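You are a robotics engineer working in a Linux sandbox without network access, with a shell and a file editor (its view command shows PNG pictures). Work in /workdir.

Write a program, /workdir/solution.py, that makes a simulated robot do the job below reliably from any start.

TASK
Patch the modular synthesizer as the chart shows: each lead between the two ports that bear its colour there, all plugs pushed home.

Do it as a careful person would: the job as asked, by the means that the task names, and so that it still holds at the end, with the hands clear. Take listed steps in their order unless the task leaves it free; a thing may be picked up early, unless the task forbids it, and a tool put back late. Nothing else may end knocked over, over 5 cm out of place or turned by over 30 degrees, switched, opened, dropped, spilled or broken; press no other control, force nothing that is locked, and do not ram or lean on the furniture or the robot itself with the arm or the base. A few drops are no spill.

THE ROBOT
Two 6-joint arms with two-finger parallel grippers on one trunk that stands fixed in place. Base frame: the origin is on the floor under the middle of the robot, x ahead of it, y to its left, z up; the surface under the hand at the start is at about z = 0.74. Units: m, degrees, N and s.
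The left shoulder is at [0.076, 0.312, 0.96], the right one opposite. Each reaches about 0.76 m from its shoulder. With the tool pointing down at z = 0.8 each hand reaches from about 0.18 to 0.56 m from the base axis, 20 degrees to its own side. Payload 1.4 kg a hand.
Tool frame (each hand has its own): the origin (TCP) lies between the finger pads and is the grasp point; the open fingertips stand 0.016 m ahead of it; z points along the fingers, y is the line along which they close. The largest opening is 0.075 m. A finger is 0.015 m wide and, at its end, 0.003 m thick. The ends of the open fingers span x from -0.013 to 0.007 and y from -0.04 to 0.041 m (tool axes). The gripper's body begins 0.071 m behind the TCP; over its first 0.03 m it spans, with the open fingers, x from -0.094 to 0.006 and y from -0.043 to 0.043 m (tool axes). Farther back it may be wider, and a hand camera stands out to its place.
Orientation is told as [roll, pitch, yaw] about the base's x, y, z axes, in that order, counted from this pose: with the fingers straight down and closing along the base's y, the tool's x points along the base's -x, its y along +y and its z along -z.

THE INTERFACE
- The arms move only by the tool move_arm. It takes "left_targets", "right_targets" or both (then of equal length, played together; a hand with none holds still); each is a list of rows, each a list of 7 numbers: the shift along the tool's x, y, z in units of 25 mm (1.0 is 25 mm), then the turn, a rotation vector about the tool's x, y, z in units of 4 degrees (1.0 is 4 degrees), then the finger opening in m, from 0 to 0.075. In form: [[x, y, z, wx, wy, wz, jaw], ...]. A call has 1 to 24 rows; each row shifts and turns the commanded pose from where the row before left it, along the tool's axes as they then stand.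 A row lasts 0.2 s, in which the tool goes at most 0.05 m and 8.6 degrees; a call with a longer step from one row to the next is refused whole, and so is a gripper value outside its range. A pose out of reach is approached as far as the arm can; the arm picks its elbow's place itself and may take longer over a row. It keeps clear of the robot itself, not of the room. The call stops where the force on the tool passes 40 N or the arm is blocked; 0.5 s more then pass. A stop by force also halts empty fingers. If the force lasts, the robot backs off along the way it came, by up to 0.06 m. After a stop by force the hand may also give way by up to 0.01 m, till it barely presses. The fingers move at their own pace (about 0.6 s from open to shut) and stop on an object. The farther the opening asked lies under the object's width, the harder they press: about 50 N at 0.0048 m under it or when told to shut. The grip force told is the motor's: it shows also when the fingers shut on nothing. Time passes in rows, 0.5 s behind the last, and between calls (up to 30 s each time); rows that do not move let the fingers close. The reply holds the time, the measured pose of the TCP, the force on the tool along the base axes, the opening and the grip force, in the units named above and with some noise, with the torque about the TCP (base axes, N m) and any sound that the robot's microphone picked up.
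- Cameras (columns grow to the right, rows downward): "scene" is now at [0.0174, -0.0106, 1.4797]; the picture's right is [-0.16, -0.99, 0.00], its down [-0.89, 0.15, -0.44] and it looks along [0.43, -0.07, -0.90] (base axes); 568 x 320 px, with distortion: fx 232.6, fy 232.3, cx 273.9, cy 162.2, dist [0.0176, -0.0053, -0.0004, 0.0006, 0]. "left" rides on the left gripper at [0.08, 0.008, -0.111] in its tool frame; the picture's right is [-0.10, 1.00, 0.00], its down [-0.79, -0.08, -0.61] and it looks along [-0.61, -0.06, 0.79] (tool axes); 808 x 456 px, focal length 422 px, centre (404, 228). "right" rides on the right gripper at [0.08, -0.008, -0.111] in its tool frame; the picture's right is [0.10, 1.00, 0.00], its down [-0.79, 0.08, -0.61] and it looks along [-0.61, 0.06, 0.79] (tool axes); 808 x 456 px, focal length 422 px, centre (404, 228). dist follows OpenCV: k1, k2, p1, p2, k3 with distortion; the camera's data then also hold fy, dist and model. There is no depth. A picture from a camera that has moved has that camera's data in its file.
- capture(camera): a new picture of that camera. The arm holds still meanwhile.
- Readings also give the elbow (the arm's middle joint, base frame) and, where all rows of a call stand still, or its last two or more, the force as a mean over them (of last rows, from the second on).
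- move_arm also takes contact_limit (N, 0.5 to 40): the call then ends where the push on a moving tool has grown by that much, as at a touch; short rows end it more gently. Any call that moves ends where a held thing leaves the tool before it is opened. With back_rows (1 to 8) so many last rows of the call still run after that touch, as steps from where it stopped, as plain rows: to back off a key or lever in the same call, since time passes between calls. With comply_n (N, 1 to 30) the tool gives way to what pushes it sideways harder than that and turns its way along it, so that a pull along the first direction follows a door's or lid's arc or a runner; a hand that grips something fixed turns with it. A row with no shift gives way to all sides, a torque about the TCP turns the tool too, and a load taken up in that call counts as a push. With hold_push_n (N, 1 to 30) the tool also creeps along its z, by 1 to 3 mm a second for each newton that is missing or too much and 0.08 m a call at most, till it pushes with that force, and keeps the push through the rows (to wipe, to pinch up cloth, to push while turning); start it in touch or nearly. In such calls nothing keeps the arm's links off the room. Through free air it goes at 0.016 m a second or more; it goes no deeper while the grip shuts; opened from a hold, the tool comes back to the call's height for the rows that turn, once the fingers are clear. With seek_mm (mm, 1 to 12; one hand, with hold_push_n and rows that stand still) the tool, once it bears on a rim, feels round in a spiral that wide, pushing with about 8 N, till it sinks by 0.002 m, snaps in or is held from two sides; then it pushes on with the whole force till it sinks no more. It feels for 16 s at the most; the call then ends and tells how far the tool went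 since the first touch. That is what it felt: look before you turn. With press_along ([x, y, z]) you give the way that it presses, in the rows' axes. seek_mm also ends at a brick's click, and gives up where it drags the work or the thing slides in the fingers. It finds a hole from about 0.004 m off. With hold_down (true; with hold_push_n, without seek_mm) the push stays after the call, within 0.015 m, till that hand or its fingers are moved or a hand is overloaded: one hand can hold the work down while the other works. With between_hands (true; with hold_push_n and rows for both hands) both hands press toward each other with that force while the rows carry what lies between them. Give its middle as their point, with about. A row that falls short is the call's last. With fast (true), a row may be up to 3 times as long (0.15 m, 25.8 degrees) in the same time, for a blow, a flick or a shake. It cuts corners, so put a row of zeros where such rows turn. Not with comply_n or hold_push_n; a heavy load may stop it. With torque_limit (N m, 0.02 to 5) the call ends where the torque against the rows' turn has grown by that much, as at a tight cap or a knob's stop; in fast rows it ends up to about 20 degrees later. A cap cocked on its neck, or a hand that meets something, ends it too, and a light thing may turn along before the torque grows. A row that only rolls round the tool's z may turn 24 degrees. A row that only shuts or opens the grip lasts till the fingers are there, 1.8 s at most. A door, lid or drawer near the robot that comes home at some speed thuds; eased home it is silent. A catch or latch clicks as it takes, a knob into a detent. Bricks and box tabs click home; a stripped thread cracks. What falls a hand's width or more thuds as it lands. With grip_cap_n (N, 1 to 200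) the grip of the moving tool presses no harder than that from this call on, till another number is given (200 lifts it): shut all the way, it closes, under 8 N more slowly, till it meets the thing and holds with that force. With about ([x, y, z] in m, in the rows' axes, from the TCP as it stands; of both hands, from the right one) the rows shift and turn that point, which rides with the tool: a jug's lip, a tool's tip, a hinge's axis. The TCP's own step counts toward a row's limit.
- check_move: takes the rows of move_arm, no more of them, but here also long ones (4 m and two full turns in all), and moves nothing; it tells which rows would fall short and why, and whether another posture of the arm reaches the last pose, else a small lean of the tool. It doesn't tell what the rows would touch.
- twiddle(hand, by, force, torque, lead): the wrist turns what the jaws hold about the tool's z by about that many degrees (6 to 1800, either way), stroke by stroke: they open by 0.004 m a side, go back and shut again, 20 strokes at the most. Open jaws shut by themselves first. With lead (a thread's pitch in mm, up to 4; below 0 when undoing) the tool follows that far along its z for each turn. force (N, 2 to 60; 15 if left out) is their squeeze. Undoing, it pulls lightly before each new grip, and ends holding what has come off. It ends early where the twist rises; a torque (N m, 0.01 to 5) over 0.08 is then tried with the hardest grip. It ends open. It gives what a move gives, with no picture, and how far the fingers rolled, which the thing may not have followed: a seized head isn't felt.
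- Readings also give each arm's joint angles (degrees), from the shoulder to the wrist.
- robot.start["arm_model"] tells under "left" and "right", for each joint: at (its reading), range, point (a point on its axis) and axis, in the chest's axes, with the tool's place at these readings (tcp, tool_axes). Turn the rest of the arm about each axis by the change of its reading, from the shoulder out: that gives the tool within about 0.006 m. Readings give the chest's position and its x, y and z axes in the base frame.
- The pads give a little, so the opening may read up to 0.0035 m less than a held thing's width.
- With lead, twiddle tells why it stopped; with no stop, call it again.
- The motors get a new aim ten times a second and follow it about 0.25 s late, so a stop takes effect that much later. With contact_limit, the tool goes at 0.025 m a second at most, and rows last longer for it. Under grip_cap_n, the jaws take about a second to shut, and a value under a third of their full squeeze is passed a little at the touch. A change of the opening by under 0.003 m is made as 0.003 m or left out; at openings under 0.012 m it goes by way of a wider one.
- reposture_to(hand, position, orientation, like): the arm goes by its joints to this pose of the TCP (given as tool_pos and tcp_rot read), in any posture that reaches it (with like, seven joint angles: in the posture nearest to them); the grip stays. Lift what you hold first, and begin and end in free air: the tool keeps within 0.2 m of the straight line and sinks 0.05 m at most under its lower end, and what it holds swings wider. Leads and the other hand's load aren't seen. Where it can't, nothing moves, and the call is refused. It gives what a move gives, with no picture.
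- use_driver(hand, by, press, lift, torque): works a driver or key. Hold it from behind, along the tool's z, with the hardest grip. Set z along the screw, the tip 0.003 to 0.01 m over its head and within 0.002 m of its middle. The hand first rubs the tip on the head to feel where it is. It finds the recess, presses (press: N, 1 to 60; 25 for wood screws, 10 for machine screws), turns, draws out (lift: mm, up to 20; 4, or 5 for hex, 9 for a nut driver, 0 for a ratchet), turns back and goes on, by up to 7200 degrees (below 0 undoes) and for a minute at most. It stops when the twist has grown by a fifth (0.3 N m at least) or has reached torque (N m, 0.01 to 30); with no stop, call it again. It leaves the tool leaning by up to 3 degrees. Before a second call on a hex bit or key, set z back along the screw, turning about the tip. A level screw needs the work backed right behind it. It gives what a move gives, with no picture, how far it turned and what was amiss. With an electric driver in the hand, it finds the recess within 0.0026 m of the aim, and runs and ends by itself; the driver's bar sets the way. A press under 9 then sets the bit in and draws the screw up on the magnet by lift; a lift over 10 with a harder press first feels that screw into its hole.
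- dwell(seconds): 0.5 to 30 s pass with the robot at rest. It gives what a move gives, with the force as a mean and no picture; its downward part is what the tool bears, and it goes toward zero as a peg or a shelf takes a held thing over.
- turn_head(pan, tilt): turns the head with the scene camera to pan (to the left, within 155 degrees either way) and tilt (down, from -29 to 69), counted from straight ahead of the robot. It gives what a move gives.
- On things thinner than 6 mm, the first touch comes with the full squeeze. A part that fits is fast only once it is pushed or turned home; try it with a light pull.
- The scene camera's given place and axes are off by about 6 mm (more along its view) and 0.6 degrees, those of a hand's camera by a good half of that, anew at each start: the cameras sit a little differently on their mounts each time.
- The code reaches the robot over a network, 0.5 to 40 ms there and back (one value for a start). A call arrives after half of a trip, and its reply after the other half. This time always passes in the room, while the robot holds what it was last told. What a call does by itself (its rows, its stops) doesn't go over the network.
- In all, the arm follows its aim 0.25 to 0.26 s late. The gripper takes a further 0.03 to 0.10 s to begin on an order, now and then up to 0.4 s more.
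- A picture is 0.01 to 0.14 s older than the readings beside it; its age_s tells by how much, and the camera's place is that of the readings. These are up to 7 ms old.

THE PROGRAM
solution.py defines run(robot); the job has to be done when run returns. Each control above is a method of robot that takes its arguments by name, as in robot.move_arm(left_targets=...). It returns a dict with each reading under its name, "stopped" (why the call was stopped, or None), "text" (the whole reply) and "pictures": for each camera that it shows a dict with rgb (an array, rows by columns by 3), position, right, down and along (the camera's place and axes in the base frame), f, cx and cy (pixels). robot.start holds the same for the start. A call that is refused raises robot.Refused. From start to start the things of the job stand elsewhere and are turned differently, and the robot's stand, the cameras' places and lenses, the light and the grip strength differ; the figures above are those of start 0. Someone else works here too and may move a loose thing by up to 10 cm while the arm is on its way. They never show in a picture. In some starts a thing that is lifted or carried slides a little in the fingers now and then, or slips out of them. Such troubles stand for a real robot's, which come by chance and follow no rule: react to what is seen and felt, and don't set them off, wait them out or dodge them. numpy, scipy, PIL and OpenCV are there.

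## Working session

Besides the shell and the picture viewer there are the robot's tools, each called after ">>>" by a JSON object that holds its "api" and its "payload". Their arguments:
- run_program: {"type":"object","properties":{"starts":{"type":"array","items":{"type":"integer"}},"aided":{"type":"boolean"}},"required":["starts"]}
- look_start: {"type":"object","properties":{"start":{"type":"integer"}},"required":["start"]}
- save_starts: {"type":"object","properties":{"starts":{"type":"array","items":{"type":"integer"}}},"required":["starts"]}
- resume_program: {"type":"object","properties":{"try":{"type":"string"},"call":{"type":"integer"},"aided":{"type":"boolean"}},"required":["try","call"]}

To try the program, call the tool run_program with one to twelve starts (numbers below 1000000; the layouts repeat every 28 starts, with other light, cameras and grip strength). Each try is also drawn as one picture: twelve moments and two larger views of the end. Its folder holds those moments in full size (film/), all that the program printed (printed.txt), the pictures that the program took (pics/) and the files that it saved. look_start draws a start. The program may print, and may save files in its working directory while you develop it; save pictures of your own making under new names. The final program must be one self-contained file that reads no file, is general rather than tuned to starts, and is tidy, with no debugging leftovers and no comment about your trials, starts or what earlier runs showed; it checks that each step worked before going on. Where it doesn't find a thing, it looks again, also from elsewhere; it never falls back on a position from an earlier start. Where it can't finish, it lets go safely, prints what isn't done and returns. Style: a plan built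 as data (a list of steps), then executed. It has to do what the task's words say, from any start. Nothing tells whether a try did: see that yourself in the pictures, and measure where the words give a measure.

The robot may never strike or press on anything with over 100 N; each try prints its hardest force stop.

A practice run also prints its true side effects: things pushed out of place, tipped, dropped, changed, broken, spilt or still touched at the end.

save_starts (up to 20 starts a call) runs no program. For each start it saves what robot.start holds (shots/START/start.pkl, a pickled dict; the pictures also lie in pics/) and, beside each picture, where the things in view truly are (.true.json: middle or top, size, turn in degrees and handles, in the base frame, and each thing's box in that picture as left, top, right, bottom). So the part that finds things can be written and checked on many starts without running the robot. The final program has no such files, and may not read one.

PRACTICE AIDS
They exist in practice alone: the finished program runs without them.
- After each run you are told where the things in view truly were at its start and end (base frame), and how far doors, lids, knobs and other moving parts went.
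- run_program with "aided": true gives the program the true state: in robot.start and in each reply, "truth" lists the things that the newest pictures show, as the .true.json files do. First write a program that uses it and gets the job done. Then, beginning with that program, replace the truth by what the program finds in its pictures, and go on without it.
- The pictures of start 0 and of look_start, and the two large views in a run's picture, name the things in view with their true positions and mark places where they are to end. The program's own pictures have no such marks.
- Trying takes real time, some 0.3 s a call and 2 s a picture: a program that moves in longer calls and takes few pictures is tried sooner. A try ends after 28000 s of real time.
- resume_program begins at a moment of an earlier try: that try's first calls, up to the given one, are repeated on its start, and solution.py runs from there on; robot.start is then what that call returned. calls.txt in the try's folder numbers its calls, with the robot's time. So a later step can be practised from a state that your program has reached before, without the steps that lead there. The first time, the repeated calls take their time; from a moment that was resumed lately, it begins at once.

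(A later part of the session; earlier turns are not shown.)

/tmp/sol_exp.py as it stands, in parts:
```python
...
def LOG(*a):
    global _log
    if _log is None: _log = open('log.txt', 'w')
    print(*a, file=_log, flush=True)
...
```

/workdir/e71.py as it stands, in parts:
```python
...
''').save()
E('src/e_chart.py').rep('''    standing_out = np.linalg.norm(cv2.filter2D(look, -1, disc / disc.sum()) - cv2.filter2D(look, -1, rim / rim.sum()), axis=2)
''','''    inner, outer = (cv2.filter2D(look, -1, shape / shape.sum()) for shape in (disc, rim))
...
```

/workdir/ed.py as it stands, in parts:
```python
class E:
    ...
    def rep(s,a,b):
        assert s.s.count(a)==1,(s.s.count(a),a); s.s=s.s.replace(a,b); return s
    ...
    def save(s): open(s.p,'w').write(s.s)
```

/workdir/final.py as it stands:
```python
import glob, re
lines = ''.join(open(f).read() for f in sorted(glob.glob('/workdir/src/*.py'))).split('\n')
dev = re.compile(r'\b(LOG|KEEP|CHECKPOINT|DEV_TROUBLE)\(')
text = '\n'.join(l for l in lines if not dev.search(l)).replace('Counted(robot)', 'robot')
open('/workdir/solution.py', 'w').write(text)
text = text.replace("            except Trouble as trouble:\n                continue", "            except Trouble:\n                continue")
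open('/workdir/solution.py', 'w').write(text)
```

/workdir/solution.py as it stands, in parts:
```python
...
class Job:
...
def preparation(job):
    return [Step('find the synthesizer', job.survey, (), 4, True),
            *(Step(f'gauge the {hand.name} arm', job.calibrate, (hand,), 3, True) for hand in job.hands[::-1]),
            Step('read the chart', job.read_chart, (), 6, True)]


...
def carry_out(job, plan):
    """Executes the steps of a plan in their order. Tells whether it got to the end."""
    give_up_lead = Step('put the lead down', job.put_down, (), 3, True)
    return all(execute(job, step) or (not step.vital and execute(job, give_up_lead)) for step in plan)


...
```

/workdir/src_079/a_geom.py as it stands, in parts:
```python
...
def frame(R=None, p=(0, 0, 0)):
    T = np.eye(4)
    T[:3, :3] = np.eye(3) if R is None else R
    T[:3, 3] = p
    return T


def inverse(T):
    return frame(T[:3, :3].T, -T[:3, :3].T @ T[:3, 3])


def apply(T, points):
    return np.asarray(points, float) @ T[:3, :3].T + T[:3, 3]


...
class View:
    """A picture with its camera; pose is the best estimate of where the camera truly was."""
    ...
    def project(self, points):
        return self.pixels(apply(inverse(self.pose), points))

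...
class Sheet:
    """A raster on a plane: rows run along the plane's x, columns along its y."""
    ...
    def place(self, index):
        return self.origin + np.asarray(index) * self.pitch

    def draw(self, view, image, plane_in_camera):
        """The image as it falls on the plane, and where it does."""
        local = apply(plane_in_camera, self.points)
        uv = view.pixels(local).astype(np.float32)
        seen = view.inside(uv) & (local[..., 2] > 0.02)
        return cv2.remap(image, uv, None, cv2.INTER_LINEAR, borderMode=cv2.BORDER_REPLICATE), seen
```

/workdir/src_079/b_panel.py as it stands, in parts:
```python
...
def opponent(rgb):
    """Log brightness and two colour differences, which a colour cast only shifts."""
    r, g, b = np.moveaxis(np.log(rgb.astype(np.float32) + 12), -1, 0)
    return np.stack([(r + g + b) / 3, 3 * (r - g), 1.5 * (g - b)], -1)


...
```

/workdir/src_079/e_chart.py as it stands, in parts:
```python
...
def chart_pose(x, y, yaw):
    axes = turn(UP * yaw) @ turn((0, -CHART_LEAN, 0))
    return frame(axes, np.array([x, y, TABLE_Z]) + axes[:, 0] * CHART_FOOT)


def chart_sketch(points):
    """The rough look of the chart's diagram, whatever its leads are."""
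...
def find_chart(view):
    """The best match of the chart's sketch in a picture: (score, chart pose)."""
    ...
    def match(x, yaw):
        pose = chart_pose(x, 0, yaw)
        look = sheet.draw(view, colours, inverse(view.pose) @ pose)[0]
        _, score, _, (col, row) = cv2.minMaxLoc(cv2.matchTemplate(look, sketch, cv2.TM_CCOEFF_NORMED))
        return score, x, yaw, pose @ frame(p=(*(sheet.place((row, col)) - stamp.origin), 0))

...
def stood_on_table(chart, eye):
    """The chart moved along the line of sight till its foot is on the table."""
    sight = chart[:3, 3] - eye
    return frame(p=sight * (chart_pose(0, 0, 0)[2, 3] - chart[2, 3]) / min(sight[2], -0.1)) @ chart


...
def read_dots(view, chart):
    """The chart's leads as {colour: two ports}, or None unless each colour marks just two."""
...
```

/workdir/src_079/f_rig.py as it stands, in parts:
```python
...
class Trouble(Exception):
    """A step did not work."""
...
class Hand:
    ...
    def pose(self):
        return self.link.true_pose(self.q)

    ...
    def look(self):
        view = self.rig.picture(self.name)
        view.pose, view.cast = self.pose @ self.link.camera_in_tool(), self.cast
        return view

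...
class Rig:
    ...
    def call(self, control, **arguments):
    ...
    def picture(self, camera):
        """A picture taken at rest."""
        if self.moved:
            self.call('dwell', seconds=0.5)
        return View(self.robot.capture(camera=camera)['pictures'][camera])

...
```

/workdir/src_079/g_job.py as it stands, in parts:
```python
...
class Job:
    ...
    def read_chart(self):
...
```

View /workdir/view/a.png

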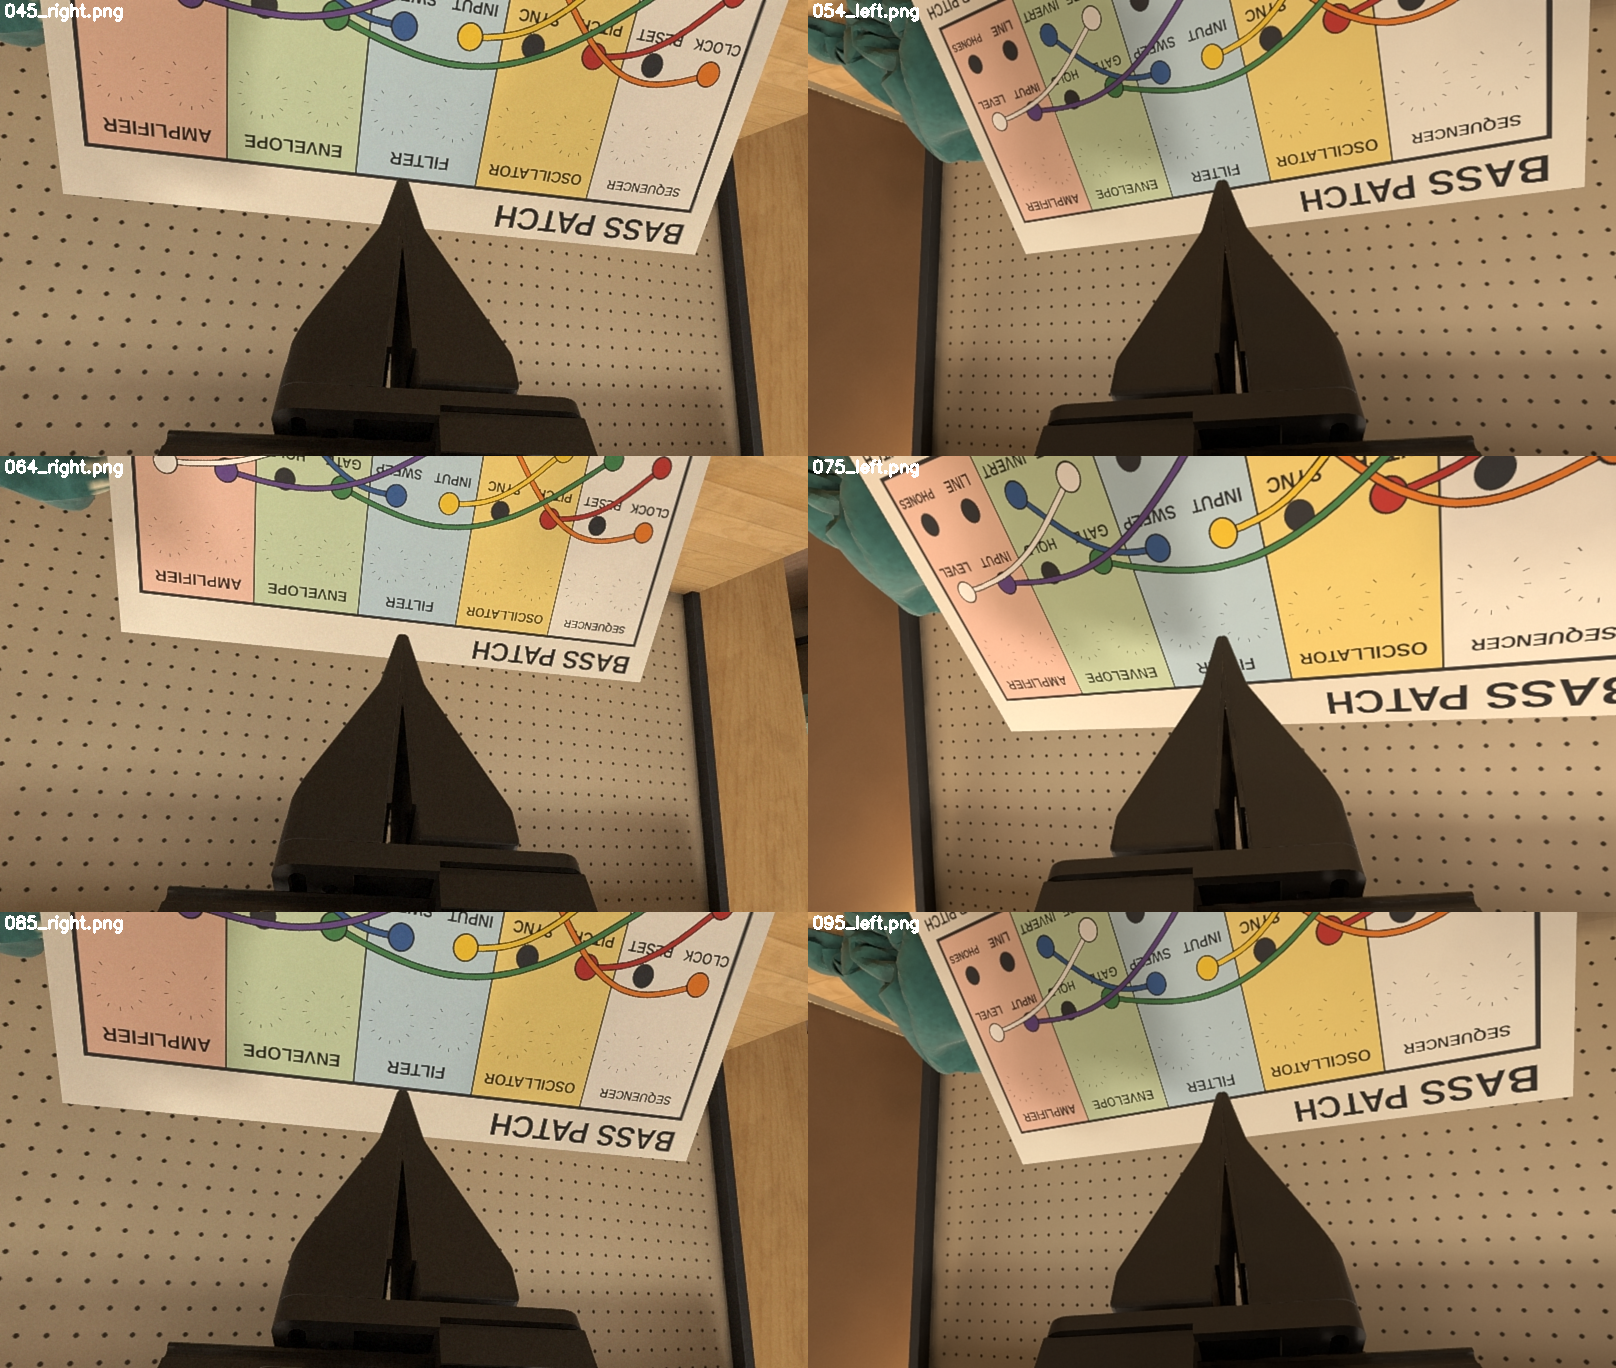

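```bash
cd /workdir && cat > t80.py <<'EOF'
from lib import *
import json,sys
def pv(f):
    d=json.load(open(f[:-4]+'.json')); d['rgb']=cv2.imread(f)[...,::-1]; return View(d)
def desc(c): return np.r_[c[:3,3],np.degrees(np.arctan2(-c[0,1],c[1,1]))]
num=lambda f:int(f.split('/')[-1].split('_')[0])
if __name__=='__main__':
  for d in sorted(glob.glob('runs/080_*')+glob.glob('runs/079_*')):
    v=pv(d+'/pics/003_scene.png'); s,c=find_chart(v); c2=stood_on_table(c,v.pose[:3,3])
    f=[f for f in sorted(glob.glob(d+'/pics/*_right.png'),key=num) if num(f)>41][0]
    h=pv(f); s2,c3=find_chart(h)
    print(d[5:],round(s,2),desc(c),desc(c2),'| hand',round(s2,2),desc(stood_on_table(c3,h.pose[:3,3])), h.project(apply(c3,[(0,.17,0),(0,-.17,0)])).round().ravel())
EOF
python3 t80.py; python3 - <<'EOF'
import cv2,numpy as np
a=[cv2.resize(cv2.imread(f'/workdir/runs/{d}/pics/003_scene.png')[20:260,100:480],None,fx=2,fy=2,interpolation=cv2.INTER_CUBIC) for d in ('080_start476003','080_start448002')]
cv2.imwrite('/workdir/view/a.png',np.hstack(a))
EOF
```

```text
079_start130001 0.91 [ 0.614  0.007  0.867 -1.432] [ 0.615  0.007  0.866 -1.432] | hand 0.77 [ 0.688  0.045  0.866 -0.   ] [555. 133. 188.  47.]
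079_start141002 0.9 [  0.639  -0.019   0.88  -11.459] [  0.653  -0.019   0.866 -11.459] | hand 0.71 [  0.76    0.042   0.866 -12.892] [526. 130. 153.  12.]
079_start152003 0.91 [0.604 0.023 0.878 5.73 ] [0.615 0.023 0.866 5.73 ] | hand 0.71 [ 0.659  0.044  0.866 -1.432] [554. 108. 158.  51.]
079_start163004 0.91 [ 0.646 -0.126  0.865 -2.865] [ 0.644 -0.126  0.866 -2.865] | hand 0.73 [ 0.71  -0.107  0.866 -5.73 ] [547. 124. 166.  42.]
079_start174005 0.91 [ 0.629 -0.038  0.875 -5.73 ] [ 0.637 -0.038  0.866 -5.73 ] | hand 0.76 [ 0.693 -0.018  0.866 -2.865] [534. 130. 168.  27.]
079_start185006 0.89 [ 0.605  0.047  0.873 -2.865] [ 0.611  0.048  0.866 -2.865] | hand 0.68 [ 0.61   0.046  0.866 -1.432] [555. 131. 186.  41.]
079_start196007 0.9 [ 0.61  -0.075  0.883 -0.   ] [ 0.627 -0.077  0.866 -0.   ] | hand 0.74 [ 0.615 -0.07   0.866 -0.   ] [566. 126. 191.  48.]
079_start207008 0.91 [  0.613  -0.024   0.873 -11.459] [  0.619  -0.024   0.866 -11.459] | hand 0.66 [  0.565  -0.059   0.866 -10.027] [528. 147. 201.  27.]
079_start238009 0.88 [ 0.645 -0.051  0.873  8.594] [ 0.651 -0.051  0.866  8.594] | hand 0.7 [ 0.677 -0.048  0.866  4.297] [568. 106. 192.  63.]
079_start249010 0.9 [  0.632  -0.072   0.865 -10.027] [  0.631  -0.071   0.866 -10.027] | hand 0.73 [  0.635  -0.08    0.866 -11.459] [532. 145. 190.  42.]
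079_start260025 0.9 [ 0.601 -0.03   0.87  -0.   ] [ 0.604 -0.03   0.866 -0.   ] | hand 0.74 [ 0.605 -0.027  0.866  2.865] [566. 130. 199.  51.]
079_start271004 0.91 [ 0.643 -0.041  0.865 -1.432] [ 0.641 -0.041  0.866 -1.432] | hand 0.71 [ 0.646 -0.046  0.866 -4.297] [546. 125. 190.  50.]
080_start308015 0.91 [ 0.553  0.04   0.875 -1.432] [ 0.561  0.041  0.866 -1.432] | hand 0.71 [ 0.585  0.042  0.866 -4.297] [540. 138. 183.  53.]
080_start336021 0.91 [  0.605  -0.034   0.865 -15.756] [  0.604  -0.034   0.866 -15.756] | hand 0.75 [  0.614  -0.05    0.866 -15.756] [503. 155. 181.  44.]
080_start364027 0.9 [ 0.601  0.008  0.867 -5.73 ] [ 0.601  0.008  0.866 -5.73 ] | hand 0.7 [  0.593   0.012   0.866 -11.459] [543. 123. 177.  31.]
080_start392000 0.91 [ 0.602  0.001  0.867 10.027] [ 0.603  0.001  0.866 10.027] | hand 0.74 [0.592 0.002 0.866 8.594] [572. 103. 192.  62.]
080_start420001 0.9 [ 0.635 -0.065  0.883 10.027] [ 0.652 -0.067  0.866 10.027] | hand 0.72 [ 0.599 -0.085  0.866 14.324] [584. 118. 216.  73.]
080_start448002 0.9 [ 0.599  0.027  0.873 -4.297] [ 0.605  0.027  0.866 -4.297] | hand 0.73 [0.587 0.007 0.866 1.432] [541. 144. 194.  47.]
080_start476003 0.89 [ 0.71  -0.066  0.935 12.892] [ 0.799 -0.074  0.866 12.892] | hand 0.64 [ 0.643 -0.086  0.866 11.459] [ 727.   -1.  114. -118.]
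080_start532005 0.9 [ 0.628 -0.078  0.852  2.865] [ 0.614 -0.076  0.866  2.865] | hand 0.71 [ 0.722 -0.046  0.866  1.432] [533. 120. 152.  53.]
080_start560008 0.89 [ 0.647 -0.056  0.878  7.162] [ 0.659 -0.056  0.866  7.162] | hand 0.7 [ 0.652 -0.051  0.866  8.594] [560. 113. 184.  59.]
080_start616011 0.9 [0.624 0.048 0.87  4.297] [0.627 0.048 0.866 4.297] | hand 0.73 [ 0.596  0.024  0.866 10.027] [558. 122. 197.  51.]
080_start644012 0.8 [  0.618  -0.035   0.875 -12.892] [  0.627  -0.035   0.866 -12.892] | hand 0.72 [  0.627  -0.04    0.866 -15.756] [540. 138. 197.  16.]
080_start672014 0.9 [ 0.612 -0.047  0.88  -1.432] [ 0.626 -0.048  0.866 -1.432] | hand 0.74 [ 0.656 -0.016  0.866 -2.865] [572. 121. 182.  28.]
```

View /workdir/view/a.png

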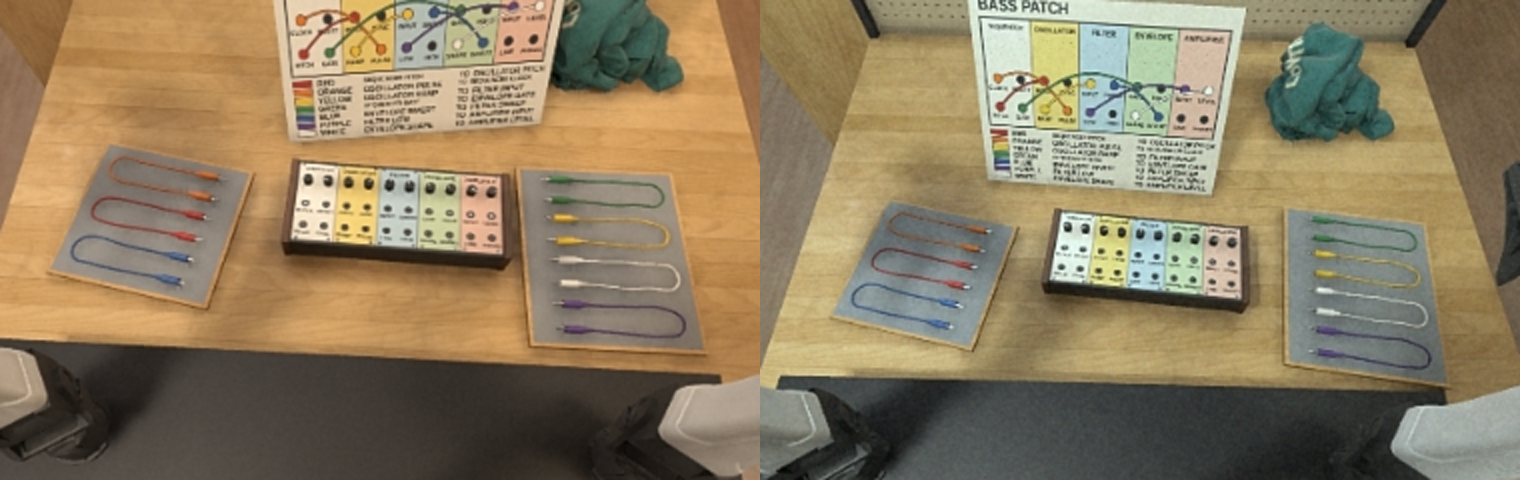

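```bash
cd /workdir && cat > t81.py <<'EOF'
from t80 import *
import time
ds=sorted(glob.glob('runs/080_*')+glob.glob('runs/079_*'))
for d in ds:
    v=pv(d+'/pics/003_scene.png'); a=v.pose[:3,2]
    print(d[9:],v.pose[:3,3],np.degrees([np.arctan2(a[1],a[0]),np.arcsin(-a[2])]).round(1),v.f.round())
v=pv('runs/080_start476003/pics/003_scene.png'); s,c=find_chart(v)
im=cv2.resize(v.rgb,None,fx=2.5,fy=2.5,interpolation=cv2.INTER_CUBIC)[...,::-1].copy()
box=[(x*1.25,y*1.25,0) for x,y in ((-.025,.152),(.105,.152),(.105,-.152),(-.025,-.152))]
cv2.polylines(im,[np.int32(v.project(apply(c,box))*2.5)],True,(255,0,255),1)
cv2.imwrite('view/a.png',im)
for x in np.arange(.48,.72,.02):
    sheet, stamp = Sheet(-0.11, 0.22, -0.42, 0.42, 0.003), Sheet(-0.039, 0.141, -0.201, 0.201, 0.003)
    sketch = cv2.GaussianBlur(opponent(chart_sketch(stamp.points)), (0, 0), 1.0) * np.float32([0.5, 1, 1])
    colours = opponent(cv2.GaussianBlur(v.rgb, (0, 0), 1.5)) * np.float32([0.5, 1, 1])
    pose = chart_pose(x, 0, np.radians(12)); look = sheet.draw(v, colours, inverse(v.pose) @ pose)[0]
    _, score, _, (col, row) = cv2.minMaxLoc(cv2.matchTemplate(look, sketch, cv2.TM_CCOEFF_NORMED))
    print(round(x,2),round(score,3),(pose @ frame(p=(*(sheet.place((row, col)) - stamp.origin), 0)))[:3,3])
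EOF
python3 t81.py; cat runs/080_start476003/pics/003_scene.json; grep -l turn_head runs/*/calls.txt | head
```

```text
start130001 [ 0.016 -0.017  1.48 ] [-15.1  64.1] [211. 211.]
start141002 [ 0.015 -0.016  1.479] [-14.3  65.1] [235. 235.]
start152003 [0.012 0.01  1.475] [ 9.7 68.1] [208. 208.]
start163004 [ 0.013 -0.023  1.479] [-21.6  64.7] [198. 197.]
start174005 [ 0.015 -0.022  1.48 ] [-20.   63.6] [229. 228.]
start185006 [ 0.017 -0.013  1.48 ] [-11.9  64.1] [253. 253.]
start196007 [ 0.014 -0.016  1.478] [-14.7  65.9] [207. 206.]
start207008 [ 0.019 -0.009  1.48 ] [-7.7 63.4] [242. 241.]
start238009 [ 0.018 -0.002  1.479] [-1.6 64.6] [272. 272.]
start249010 [ 0.026 -0.005  1.488] [-4.1 57.5] [223. 223.]
start260025 [0.012 0.006 1.475] [ 5.8 68.9] [223. 222.]
start271004 [0.018 0.002 1.479] [ 1.4 64.5] [229. 229.]
start308015 [ 0.02  -0.     1.481] [-0.1 62.9] [206. 206.]
start336021 [ 0.015 -0.018  1.479] [-17.  65.] [218. 218.]
start364027 [0.016 0.001 1.478] [ 1.2 65.7] [266. 266.]
start392000 [0.01  0.015 1.475] [15.2 68.8] [199. 199.]
start420001 [ 0.016 -0.013  1.478] [-11.5  65.2] [222. 222.]
start448002 [0.016 0.001 1.478] [ 1.4 65.7] [239. 238.]
start476003 [0.012 0.003 1.475] [ 3.1 68.8] [267. 267.]
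start532005 [ 0.019 -0.002  1.473] [-1.8 65.2] [261. 261.]
start560008 [ 0.018 -0.01   1.48 ] [-8.9 64.1] [239. 238.]
start616011 [ 0.016 -0.014  1.479] [-12.5  64.4] [217. 217.]
start644012 [ 0.016 -0.016  1.48 ] [-14.2  64.1] [200. 200.]
start672014 [ 0.016 -0.013  1.479] [-11.8  64.9] [231. 231.]
0.48 0.817 [ 0.596 -0.067  0.911]
0.5 0.846 [ 0.608 -0.069  0.898]
0.52 0.859 [ 0.622 -0.07   0.888]
0.54 0.871 [ 0.664 -0.066  0.927]
0.56 0.881 [ 0.689 -0.065  0.935]
0.58 0.891 [ 0.707 -0.065  0.932]
0.6 0.891 [ 0.729 -0.065  0.935]
0.62 0.889 [ 0.749 -0.065  0.935]
0.64 0.886 [ 0.769 -0.065  0.935]
0.66 0.881 [ 0.789 -0.065  0.935]
0.68 0.875 [ 0.809 -0.065  0.935]
0.7 0.867 [ 0.829 -0.065  0.935]
{"position": [0.0119, 0.0031, 1.4747], "right": [0.0538, -0.9986, 0.0], "down": [-0.9307, -0.0502, -0.3624], "along": [0.3618, 0.0195, -0.932], "f": 267.0, "cx": 273.9, "cy": 162.2, "fy": 266.7, "dist": [0.0176, -0.0053, -0.0004, 0.0006, 0], "model": "radial", "age_s": 0.033}runs/041_start31017/calls.txt
```

View /workdir/view/a.png

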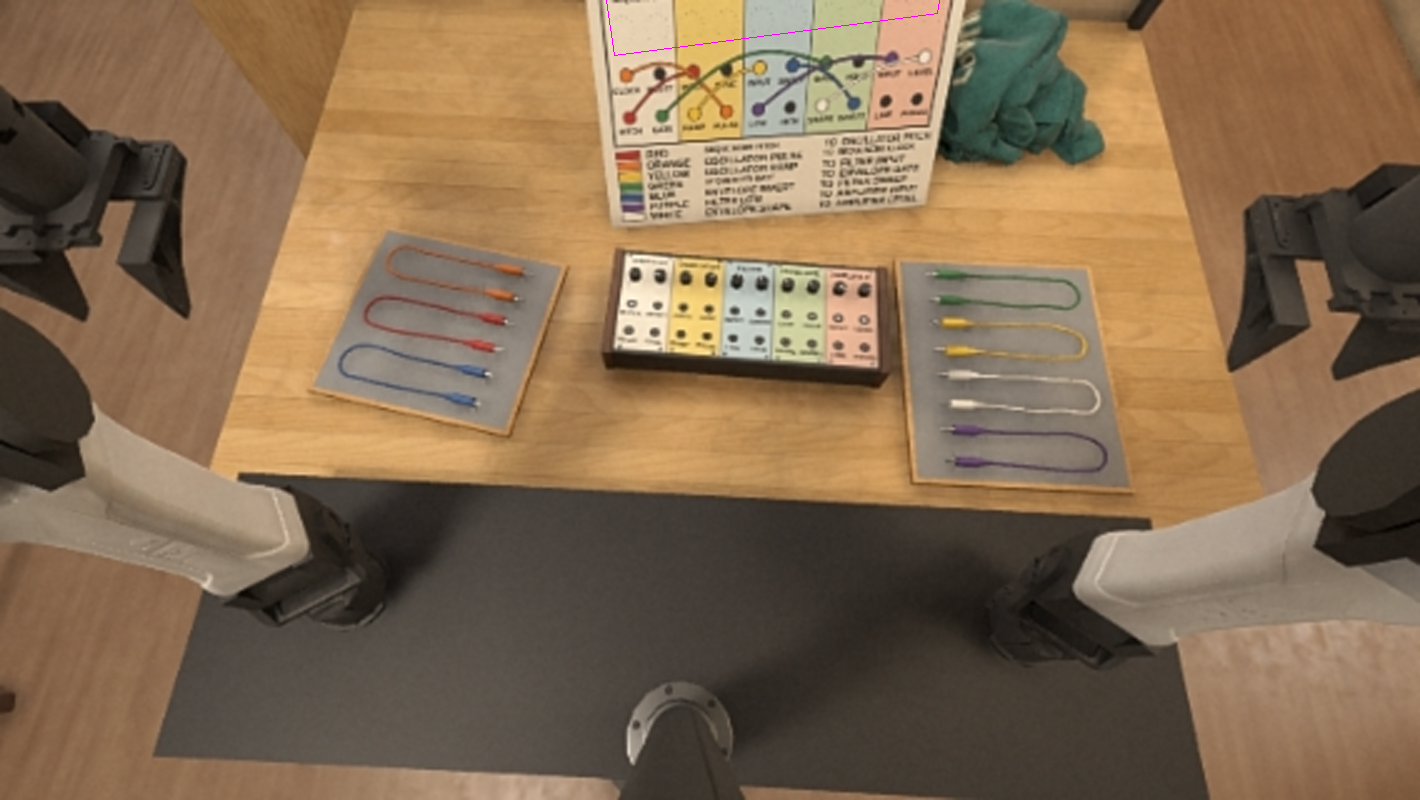

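```bash
cd /workdir && cat ed.py | head -20; grep -n -A22 "def read_chart" src/g_job.py; grep -n -A16 "def survey" src/g_job.py; cat mk.sh; cat x2.py | head -20
```

```text
class E:
    def __init__(s,p): s.p='/workdir/'+p; s.s=open(s.p).read()
    def rep(s,a,b):
        assert s.s.count(a)==1,(s.s.count(a),a); s.s=s.s.replace(a,b); return s
    def cut(s,a,b,new):
        i=s.s.index(a); j=s.s.index(b,i) if b else len(s.s); s.s=s.s[:i]+new+s.s[j:]; return s
    def save(s): open(s.p,'w').write(s.s)
80:    def read_chart(self):
81-        rig, hand = self.rig, self.hands[1 - self.setbacks % 2]
82-        if self.setbacks > 1:
83-            scene = rig.picture('scene')
84-            rig.chart = stood_on_table(find_chart(scene)[1], scene.pose[:3, 3])
85-        aim, distance = apply(rig.chart, (0.045, 0, 0)), (0.40, 0.44, 0.46, 0.38)[self.setbacks % 4]
86-        hand.jaw = 0.0
87-        rig.travel(rig.choose({hand: hand.aimed_at(aim, distance, -12 * hand.side, dip)} for dip in (24, 18, 12)))
88-        view = hand.look()
89-        self.rest(hand)
90-        score, chart = find_chart(view)
91-        KEEP(rig, view, 'chart')
92-        leads = read_dots(view, chart) if score > 0.5 else None
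93-        LOG('chart', round(score, 2), leads)
94-        if not leads:
95-            raise Trouble('the chart cannot be read')
96-        self.leads, rig.chart = leads, stood_on_table(chart, view.pose[:3, 3])
97-
98-    # ------------------------------------------------------------ fetching a lead
99-
100-    def level(self, point):
101-        """The height of a plug's axis if it lies at this place."""
102-        over_case = box_distance(CASE[:, :2], apply(inverse(self.panel), point)[:2]) < 0
42:    def survey(self):
43-        """Finds the panel and the chart roughly, with the head's camera."""
44-        rig = self.rig
45-        for hand in self.hands:
46-            hand.jaw = OPEN
47-        rig.move({hand: [frame(tool_axes(0, 0, 0), (0.25, 0.45 * hand.side, 1.02))] for hand in self.hands})
48-        if self.setbacks:
49-            rig.call('turn_head', pan=(0, 20, -20)[self.setbacks % 3], tilt=60)
50-        scene = rig.picture('scene')
51-        (panel_score, panel), (chart_score, chart) = find_panel_roughly(scene), find_chart(scene)
52-        LOG('survey', round(panel_score, 2), round(chart_score, 2))
53-        if panel_score < 0.4 or chart_score < 0.3:
54-            raise Trouble('the synthesizer or its chart is not to be seen')
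55-        rig.calibration.place_panel(panel)
56-        rig.chart = stood_on_table(chart, scene.pose[:3, 3])
57-
58-    def calibrate(self, hand):
#!/bin/bash
cat src/*.py dev.py "$@" > solution.py

def run(robot):
    import glob
    here = os.path.basename(os.getcwd()).split('_')[1]
    path = {'start910005': '073_start910005/ck_%s_turned.pkl', 'start924002': '073_start924002/ck_%s_turned.pkl', 'start744006': '071_start744006/ck_%s_turned.pkl', 'start799024': '071_start799024/ck_%s_turned.pkl', 'start600028': '063_start600028/ck_%s_turned.pkl'}[here]
    n = sorted(int(f.split('ck_')[1].split('_')[0]) for f in glob.glob('/workdir/runs/' + path % '*'))[1]
    job = restore(robot, '/workdir/runs/' + path % n); rig = job.rig; L, R = job.hands
    job.misses = Counter()
    for hand, port in zip(job.hands, job.leads['orange']): job.seat('orange', hand, port)
    execute(job, Step('take the hands clear', job.finish, (), 3, True))
```

```bash
cd /workdir && python3 - <<'EOF'
from ed import E
(E('src/g_job.py')
 .rep("""        if self.setbacks:
            rig.call('turn_head', pan=(0, 20, -20)[self.setbacks % 3], tilt=60)
""","""        rig.call('turn_head', pan=(0, 20, -20)[self.setbacks % 3], tilt=55)
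""")
 .rep("""    def read_chart(self):
        rig, hand = self.rig, self.hands[1 - self.setbacks % 2]
        if self.setbacks > 1:
""","""    def read_chart(self):
        \"\"\"Reads the leads off a hand's picture. One that shows only a part of the chart aims the next.\"\"\"
        rig, hand = self.rig, self.hands[1 - self.setbacks % 2]
        if self.setbacks == 3:
""")
 .rep("""        leads = read_dots(view, chart) if score > 0.5 else None
        LOG('chart', round(score, 2), leads)
        if not leads:
            raise Trouble('the chart cannot be read')
        self.leads, rig.chart = leads, stood_on_table(chart, view.pose[:3, 3])
""","""        if score > 0.45:
            self.leads, rig.chart = read_dots(view, chart) or {}, stood_on_table(chart, view.pose[:3, 3])
        LOG('chart', round(score, 2), self.leads)
        if not self.leads:
            raise Trouble('the chart cannot be read')
""").save())
(E('src/e_chart.py')
 .rep("""        look = sheet.draw(view, colours, inverse(view.pose) @ pose)[0]
""","""        look, seen = sheet.draw(view, colours, inverse(view.pose) @ pose)
        look[~seen] = look.mean((0, 1))
""").save())
EOF
cat > t82.py <<'EOF'
from t80 import *
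for d in sorted(glob.glob('runs/080_*')+glob.glob('runs/079_*')):
    v=pv(d+'/pics/003_scene.png'); s,c=find_chart(v); c2=stood_on_table(c,v.pose[:3,3])
    fs=[f for f in sorted(glob.glob(d+'/pics/*t.png'),key=num) if num(f)>41]
    for f in fs[:6 if '476003' in d else 1]:
        h=pv(f); s2,c3=find_chart(h); L=read_dots(h,c3)
        print(d[9:],round(s,2),desc(c2),'| hand',round(s2,2),desc(stood_on_table(c3,h.pose[:3,3])), L and hash(str(L))%1000)
EOF
python3 t82.py
```

```text
start130001 0.91 [ 0.615  0.007  0.866 -1.432] | hand 0.77 [ 0.688  0.045  0.866 -0.   ] 17
start141002 0.9 [  0.653  -0.019   0.866 -11.459] | hand 0.71 [ 0.757  0.035  0.866 -7.162] None
start152003 0.91 [0.615 0.023 0.866 5.73 ] | hand 0.71 [ 0.659  0.044  0.866 -1.432] None
start163004 0.91 [ 0.644 -0.126  0.866 -2.865] | hand 0.73 [ 0.71  -0.107  0.866 -5.73 ] 17
start174005 0.91 [ 0.637 -0.038  0.866 -5.73 ] | hand 0.75 [ 0.701 -0.018  0.866 -1.432] 17
start185006 0.89 [ 0.611  0.048  0.866 -2.865] | hand 0.68 [ 0.61   0.046  0.866 -1.432] 17
start196007 0.9 [ 0.627 -0.077  0.866 -0.   ] | hand 0.74 [ 0.615 -0.07   0.866 -0.   ] 17
start207008 0.91 [  0.619  -0.024   0.866 -11.459] | hand 0.66 [  0.565  -0.059   0.866 -10.027] 17
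start238009 0.88 [ 0.651 -0.051  0.866  8.594] | hand 0.7 [ 0.677 -0.048  0.866  4.297] 17
start249010 0.9 [  0.631  -0.071   0.866 -10.027] | hand 0.73 [  0.635  -0.08    0.866 -11.459] 17
start260025 0.9 [ 0.604 -0.03   0.866 -0.   ] | hand 0.74 [ 0.605 -0.027  0.866  2.865] 17
start271004 0.91 [ 0.641 -0.041  0.866 -1.432] | hand 0.71 [ 0.646 -0.046  0.866 -4.297] 17
start308015 0.91 [ 0.561  0.041  0.866 -1.432] | hand 0.71 [ 0.585  0.042  0.866 -4.297] 17
start336021 0.91 [  0.604  -0.034   0.866 -15.756] | hand 0.75 [  0.614  -0.05    0.866 -15.756] 17
start364027 0.9 [ 0.601  0.008  0.866 -5.73 ] | hand 0.69 [  0.593   0.012   0.866 -11.459] None
start392000 0.91 [ 0.603  0.001  0.866 10.027] | hand 0.74 [0.592 0.002 0.866 8.594] 17
start420001 0.9 [ 0.652 -0.067  0.866 10.027] | hand 0.72 [ 0.599 -0.085  0.866 14.324] 17
start448002 0.9 [ 0.605  0.027  0.866 -4.297] | hand 0.73 [0.587 0.007 0.866 1.432] 17
start476003 0.84 [ 0.611 -0.066  0.866  2.865] | hand 0.56 [ 0.649 -0.078  0.866  8.594] None
start476003 0.84 [ 0.611 -0.066  0.866  2.865] | hand 0.7 [ 0.668 -0.084  0.866 -0.   ] None
start476003 0.84 [ 0.611 -0.066  0.866  2.865] | hand 0.6 [ 0.645 -0.081  0.866 11.459] None
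start476003 0.84 [ 0.611 -0.066  0.866  2.865] | hand 0.6 [ 0.705 -0.089  0.866 -2.865] None
start476003 0.84 [ 0.611 -0.066  0.866  2.865] | hand 0.56 [ 0.648 -0.08   0.866 10.027] None
start476003 0.84 [ 0.611 -0.066  0.866  2.865] | hand 0.7 [ 0.664 -0.085  0.866  1.432] None
start532005 0.9 [ 0.614 -0.076  0.866  2.865] | hand 0.71 [ 0.722 -0.046  0.866  1.432] 17
start560008 0.89 [ 0.659 -0.056  0.866  7.162] | hand 0.7 [ 0.652 -0.051  0.866  8.594] 17
start616011 0.9 [0.627 0.048 0.866 4.297] | hand 0.73 [ 0.596  0.024  0.866 10.027] 17
start644012 0.8 [  0.627  -0.035   0.866 -12.892] | hand 0.72 [  0.627  -0.04    0.866 -15.756] 17
start672014 0.9 [ 0.626 -0.048  0.866 -1.432] | hand 0.74 [ 0.657 -0.017  0.866 -1.432] 17
```

```bash
cd /workdir && cat > x3.py <<'EOF'

def run(robot):
    job = Job(robot); rig = job.rig
    def desc(c): return np.r_[c[:3,3],np.degrees(np.arctan2(-c[0,1],c[1,1]))].round(3)
    plan = preparation(job)
    carry_out(job, plan[:1]); p0, c0 = desc(job.panel), desc(rig.chart)
    carry_out(job, plan[1:])
    print('panel', p0, desc(job.panel), 'chart', c0, desc(rig.chart), len(job.leads), 'leads')
EOF
python3 final.py && cp solution.py clean_082.py && cat x3.py >> solution.py
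```

```text
(no output)
```

>>> {"api": "run_program", "payload": {"starts": [476003,238009,163004,308015,364027,336021]}}

```text
start 476003: the program ran to its end; ended at 55 s after 40 calls; force stops 0; side effects: none; picture: runs/081_start476003/film.png
truly, at the start (base frame, m): red patch lead middle [0.393, 0.347, 0.751]; red plug middle [0.358, 0.255, 0.754], turned 21.0 degrees; red plug middle [0.395, 0.249, 0.754], turned 79.0 degrees; orange patch lead middle [0.465, 0.334, 0.751]; orange plug middle [0.429, 0.242, 0.754], turned 28.0 degrees; orange plug middle [0.466, 0.236, 0.754], turned 151.0 degrees; yellow patch lead middle [0.401, -0.407, 0.751]; yellow plug middle [0.382, -0.311, 0.754], turned 92.0 degrees; yellow plug middle [0.42, -0.311, 0.754], turned 143.0 degrees; green patch lead middle [0.471, -0.407, 0.751]; green plug middle [0.452, -0.31, 0.754], turned 164.0 degrees; green plug middle [0.49, -0.31, 0.754], turned 21.0 degrees; blue patch lead middle [0.323, 0.36, 0.751]; blue plug middle [0.287, 0.268, 0.754], turned 27.0 degrees; blue plug middle [0.324, 0.262, 0.754], turned 39.0 degrees; purple patch lead middle [0.261, -0.407, 0.751]
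truly, at the end (base frame, m): red patch lead middle [0.393, 0.347, 0.751]; red plug middle [0.358, 0.255, 0.754], turned 21.0 degrees; red plug middle [0.395, 0.249, 0.754], turned 79.0 degrees; orange patch lead middle [0.465, 0.334, 0.751]; orange plug middle [0.429, 0.242, 0.754], turned 28.0 degrees; orange plug middle [0.466, 0.236, 0.754], turned 151.0 degrees; yellow patch lead middle [0.401, -0.407, 0.751]; yellow plug middle [0.382, -0.311, 0.754], turned 92.0 degrees; yellow plug middle [0.42, -0.311, 0.754], turned 143.0 degrees; green patch lead middle [0.471, -0.407, 0.751]; green plug middle [0.452, -0.31, 0.754], turned 164.0 degrees; green plug middle [0.49, -0.31, 0.754], turned 21.0 degrees; blue patch lead middle [0.323, 0.36, 0.751]; blue plug middle [0.287, 0.268, 0.754], turned 27.0 degrees; blue plug middle [0.324, 0.262, 0.754], turned 39.0 degrees; purple patch lead middle [0.261, -0.407, 0.751]
panel [ 0.366 -0.051  0.788 -0.   ] [ 0.367 -0.054  0.788 -1.14 ] chart [ 0.631 -0.068  0.866  7.162] [ 0.631 -0.078  0.866  7.162] 7 leads

start 238009: the program ran to its end; ended at 56 s after 40 calls; force stops 0; side effects: none; picture: runs/081_start238009/film.png
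truly, at the start (base frame, m): red patch lead middle [0.373, 0.334, 0.751]; red plug middle [0.346, 0.24, 0.754], turned 27.0 degrees; red plug middle [0.384, 0.236, 0.754], turned 85.0 degrees; orange patch lead middle [0.445, 0.328, 0.751]; orange plug middle [0.418, 0.234, 0.754], turned 34.0 degrees; orange plug middle [0.456, 0.23, 0.754], turned 157.0 degrees; yellow patch lead middle [0.414, -0.415, 0.751]; yellow plug middle [0.389, -0.319, 0.754], turned 95.0 degrees; yellow plug middle [0.427, -0.317, 0.754], turned 147.0 degrees; green patch lead middle [0.484, -0.411, 0.751]; green plug middle [0.459, -0.315, 0.754], turned 168.0 degrees; green plug middle [0.497, -0.313, 0.754], turned 24.0 degrees; blue patch lead middle [0.302, 0.34, 0.751]; blue plug middle [0.275, 0.246, 0.754], turned 33.0 degrees; blue plug middle [0.312, 0.242, 0.754], turned 45.0 degrees; purple patch lead middle [0.274, -0.423, 0.751]
truly, at the end (base frame, m): red patch lead middle [0.373, 0.334, 0.751]; red plug middle [0.346, 0.24, 0.754], turned 27.0 degrees; red plug middle [0.384, 0.236, 0.754], turned 85.0 degrees; orange patch lead middle [0.445, 0.328, 0.751]; orange plug middle [0.418, 0.234, 0.754], turned 34.0 degrees; orange plug middle [0.456, 0.23, 0.754], turned 157.0 degrees; yellow patch lead middle [0.414, -0.415, 0.751]; yellow plug middle [0.389, -0.319, 0.754], turned 95.0 degrees; yellow plug middle [0.427, -0.317, 0.754], turned 147.0 degrees; green patch lead middle [0.484, -0.411, 0.751]; green plug middle [0.459, -0.315, 0.754], turned 168.0 degrees; green plug middle [0.497, -0.313, 0.754], turned 24.0 degrees; blue patch lead middle [0.302, 0.34, 0.751]; blue plug middle [0.275, 0.246, 0.754], turned 33.0 degrees; blue plug middle [0.312, 0.242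, 0.754], turned 45.0 degrees; purple patch lead middle [0.274, -0.423, 0.751]
panel [ 0.365 -0.052  0.788  6.   ] [ 0.36  -0.049  0.788  5.76 ] chart [ 0.651 -0.051  0.866  8.594] [ 0.639 -0.05   0.866 10.027] 7 leads

start 163004: the program ran to its end; ended at 56 s after 40 calls; force stops 0; side effects: none; picture: runs/081_start163004/film.png
truly, at the start (base frame, m): red patch lead middle [0.377, 0.273, 0.751]; red plug middle [0.352, 0.178, 0.754], turned 27.0 degrees; red plug middle [0.39, 0.175, 0.754], turned 85.0 degrees; orange patch lead middle [0.45, 0.268, 0.751]; orange plug middle [0.424, 0.173, 0.754], turned 34.0 degrees; orange plug middle [0.462, 0.17, 0.754], turned 157.0 degrees; yellow patch lead middle [0.374, -0.494, 0.751]; yellow plug middle [0.363, -0.396, 0.754], turned 87.0 degrees; yellow plug middle [0.401, -0.399, 0.754], turned 139.0 degrees; green patch lead middle [0.444, -0.5, 0.751]; green plug middle [0.433, -0.402, 0.754], turned 160.0 degrees; green plug middle [0.471, -0.405, 0.754], turned 16.0 degrees; blue patch lead middle [0.306, 0.278, 0.751]; blue plug middle [0.28, 0.183, 0.754], turned 34.0 degrees; blue plug middle [0.318, 0.18, 0.754], turned 46.0 degrees; purple patch lead middle [0.235, -0.482, 0.751]
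truly, at the end (base frame, m): red patch lead middle [0.377, 0.273, 0.751]; red plug middle [0.352, 0.178, 0.754], turned 27.0 degrees; red plug middle [0.39, 0.175, 0.754], turned 85.0 degrees; orange patch lead middle [0.45, 0.268, 0.751]; orange plug middle [0.424, 0.173, 0.754], turned 34.0 degrees; orange plug middle [0.462, 0.17, 0.754], turned 157.0 degrees; yellow patch lead middle [0.374, -0.494, 0.751]; yellow plug middle [0.363, -0.396, 0.754], turned 87.0 degrees; yellow plug middle [0.401, -0.399, 0.754], turned 139.0 degrees; green patch lead middle [0.444, -0.5, 0.751]; green plug middle [0.433, -0.402, 0.754], turned 160.0 degrees; green plug middle [0.471, -0.405, 0.754], turned 16.0 degrees; blue patch lead middle [0.306, 0.278, 0.751]; blue plug middle [0.28, 0.183, 0.754], turned 34.0 degrees; blue plug middle [0.318, 0.18, 0.754], turned 46.0 degrees; purple patch lead middle [0.235, -0.482, 0.751]
panel [ 0.345 -0.107  0.788 -3.   ] [ 0.333 -0.115  0.788 -2.028] chart [ 0.644 -0.123  0.866 -2.865] [ 0.632 -0.137  0.866 -1.432] 7 leads

start 308015: the program ran to its end; ended at 55 s after 40 calls; force stops 0; side effects: none; picture: runs/081_start308015/film.png
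truly, at the start (base frame, m): red patch lead middle [0.315, 0.355, 0.751]; red plug middle [0.296, 0.258, 0.754], turned 31.0 degrees; red plug middle [0.334, 0.258, 0.754], turned 90.0 degrees; orange patch lead middle [0.387, 0.355, 0.751]; orange plug middle [0.368, 0.258, 0.754], turned 38.0 degrees; orange plug middle [0.406, 0.258, 0.754], turned 161.0 degrees; yellow patch lead middle [0.343, -0.362, 0.751]; yellow plug middle [0.33, -0.265, 0.754], turned 88.0 degrees; yellow plug middle [0.368, -0.267, 0.754], turned 139.0 degrees; green patch lead middle [0.412, -0.367, 0.751]; green plug middle [0.4, -0.269, 0.754], turned 160.0 degrees; green plug middle [0.438, -0.272, 0.754], turned 17.0 degrees; blue patch lead middle [0.243, 0.355, 0.751]; blue plug middle [0.224, 0.258, 0.754], turned 38.0 degrees; blue plug middle [0.262, 0.258, 0.754], turned 50.0 degrees; purple patch lead middle [0.203, -0.353, 0.751]
truly, at the end (base frame, m): red patch lead middle [0.315, 0.355, 0.751]; red plug middle [0.296, 0.258, 0.754], turned 31.0 degrees; red plug middle [0.334, 0.258, 0.754], turned 90.0 degrees; orange patch lead middle [0.387, 0.355, 0.751]; orange plug middle [0.368, 0.258, 0.754], turned 38.0 degrees; orange plug middle [0.406, 0.258, 0.754], turned 161.0 degrees; yellow patch lead middle [0.343, -0.362, 0.751]; yellow plug middle [0.33, -0.265, 0.754], turned 88.0 degrees; yellow plug middle [0.368, -0.267, 0.754], turned 139.0 degrees; green patch lead middle [0.412, -0.367, 0.751]; green plug middle [0.4, -0.269, 0.754], turned 160.0 degrees; green plug middle [0.438, -0.272, 0.754], turned 17.0 degrees; blue patch lead middle [0.243, 0.355, 0.751]; blue plug middle [0.224, 0.258, 0.754], turned 38.0 degrees; blue plug middle [0.262, 0.258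, 0.754], turned 50.0 degrees; purple patch lead middle [0.203, -0.353, 0.751]
panel [ 0.267 -0.008  0.788  6.   ] [ 2.82e-01 -4.00e-03  7.88e-01  6.21e+00] chart [ 0.559  0.04   0.866 -1.432] [ 0.571  0.035  0.866 -2.865] 7 leads

start 364027: the program ran to its end; ended at 56 s after 40 calls; force stops 0; side effects: none; picture: runs/081_start364027/film.png
truly, at the start (base frame, m): red patch lead middle [0.37, 0.339, 0.751]; red plug middle [0.355, 0.242, 0.754], turned 34.0 degrees; red plug middle [0.393, 0.244, 0.754], turned 92.0 degrees; orange patch lead middle [0.443, 0.342, 0.751]; orange plug middle [0.427, 0.245, 0.754], turned 41.0 degrees; orange plug middle [0.465, 0.246, 0.754], turned 164.0 degrees; yellow patch lead middle [0.391, -0.398, 0.751]; yellow plug middle [0.376, -0.301, 0.754], turned 90.0 degrees; yellow plug middle [0.414, -0.302, 0.754], turned 141.0 degrees; green patch lead middle [0.461, -0.401, 0.751]; green plug middle [0.446, -0.304, 0.754], turned 162.0 degrees; green plug middle [0.484, -0.305, 0.754], turned 19.0 degrees; blue patch lead middle [0.299, 0.337, 0.751]; blue plug middle [0.283, 0.239, 0.754], turned 40.0 degrees; blue plug middle [0.321, 0.241, 0.754], turned 52.0 degrees; purple patch lead middle [0.251, -0.393, 0.751]
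truly, at the end (base frame, m): red patch lead middle [0.37, 0.339, 0.751]; red plug middle [0.355, 0.242, 0.754], turned 34.0 degrees; red plug middle [0.393, 0.244, 0.754], turned 92.0 degrees; orange patch lead middle [0.443, 0.342, 0.751]; orange plug middle [0.427, 0.245, 0.754], turned 41.0 degrees; orange plug middle [0.465, 0.246, 0.754], turned 164.0 degrees; yellow patch lead middle [0.391, -0.398, 0.751]; yellow plug middle [0.376, -0.301, 0.754], turned 90.0 degrees; yellow plug middle [0.414, -0.302, 0.754], turned 141.0 degrees; green patch lead middle [0.461, -0.401, 0.751]; green plug middle [0.446, -0.304, 0.754], turned 162.0 degrees; green plug middle [0.484, -0.305, 0.754], turned 19.0 degrees; blue patch lead middle [0.299, 0.337, 0.751]; blue plug middle [0.283, 0.239, 0.754], turned 40.0 degrees; blue plug middle [0.321, 0.241, 0.754], turned 52.0 degrees; purple patch lead middle [0.251, -0.393, 0.751]
panel [ 0.38  -0.042  0.788  3.   ] [ 0.373 -0.047  0.788  2.651] chart [ 0.605  0.006  0.866 -4.297] [ 5.950e-01 -3.000e-03  8.660e-01 -4.297e+00] 7 leads

start 336021: the program ran to its end; ended at 57 s after 40 calls; force stops 0; side effects: none; picture: runs/081_start336021/film.png
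truly, at the start (base frame, m): red patch lead middle [0.38, 0.246, 0.751]; red plug middle [0.357, 0.151, 0.754], turned 29.0 degrees; red plug middle [0.395, 0.149, 0.754], turned 87.0 degrees; orange patch lead middle [0.452, 0.244, 0.751]; orange plug middle [0.429, 0.148, 0.754], turned 36.0 degrees; orange plug middle [0.467, 0.146, 0.754], turned 159.0 degrees; yellow patch lead middle [0.406, -0.466, 0.751]; yellow plug middle [0.385, -0.37, 0.754], turned 93.0 degrees; yellow plug middle [0.423, -0.37, 0.754], turned 145.0 degrees; green patch lead middle [0.476, -0.465, 0.751]; green plug middle [0.455, -0.369, 0.754], turned 166.0 degrees; green plug middle [0.493, -0.368, 0.754], turned 22.0 degrees; blue patch lead middle [0.308, 0.25, 0.751]; blue plug middle [0.285, 0.154, 0.754], turned 35.0 degrees; blue plug middle [0.323, 0.152, 0.754], turned 47.0 degrees; purple patch lead middle [0.266, -0.47, 0.751]
truly, at the end (base frame, m): red patch lead middle [0.38, 0.246, 0.751]; red plug middle [0.357, 0.151, 0.754], turned 29.0 degrees; red plug middle [0.395, 0.149, 0.754], turned 87.0 degrees; orange patch lead middle [0.452, 0.244, 0.751]; orange plug middle [0.429, 0.148, 0.754], turned 36.0 degrees; orange plug middle [0.467, 0.146, 0.754], turned 159.0 degrees; yellow patch lead middle [0.406, -0.466, 0.751]; yellow plug middle [0.385, -0.37, 0.754], turned 93.0 degrees; yellow plug middle [0.423, -0.37, 0.754], turned 145.0 degrees; green patch lead middle [0.476, -0.465, 0.751]; green plug middle [0.455, -0.369, 0.754], turned 166.0 degrees; green plug middle [0.493, -0.368, 0.754], turned 22.0 degrees; blue patch lead middle [0.308, 0.25, 0.751]; blue plug middle [0.285, 0.154, 0.754], turned 35.0 degrees; blue plug middle [0.323, 0.152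, 0.754], turned 47.0 degrees; purple patch lead middle [0.266, -0.47, 0.751]
panel [ 0.327 -0.108  0.788 -0.   ] [ 0.356 -0.115  0.788 -0.869] chart [  0.603  -0.037   0.866 -15.756] [  0.639  -0.047   0.866 -14.324] 7 leads
```

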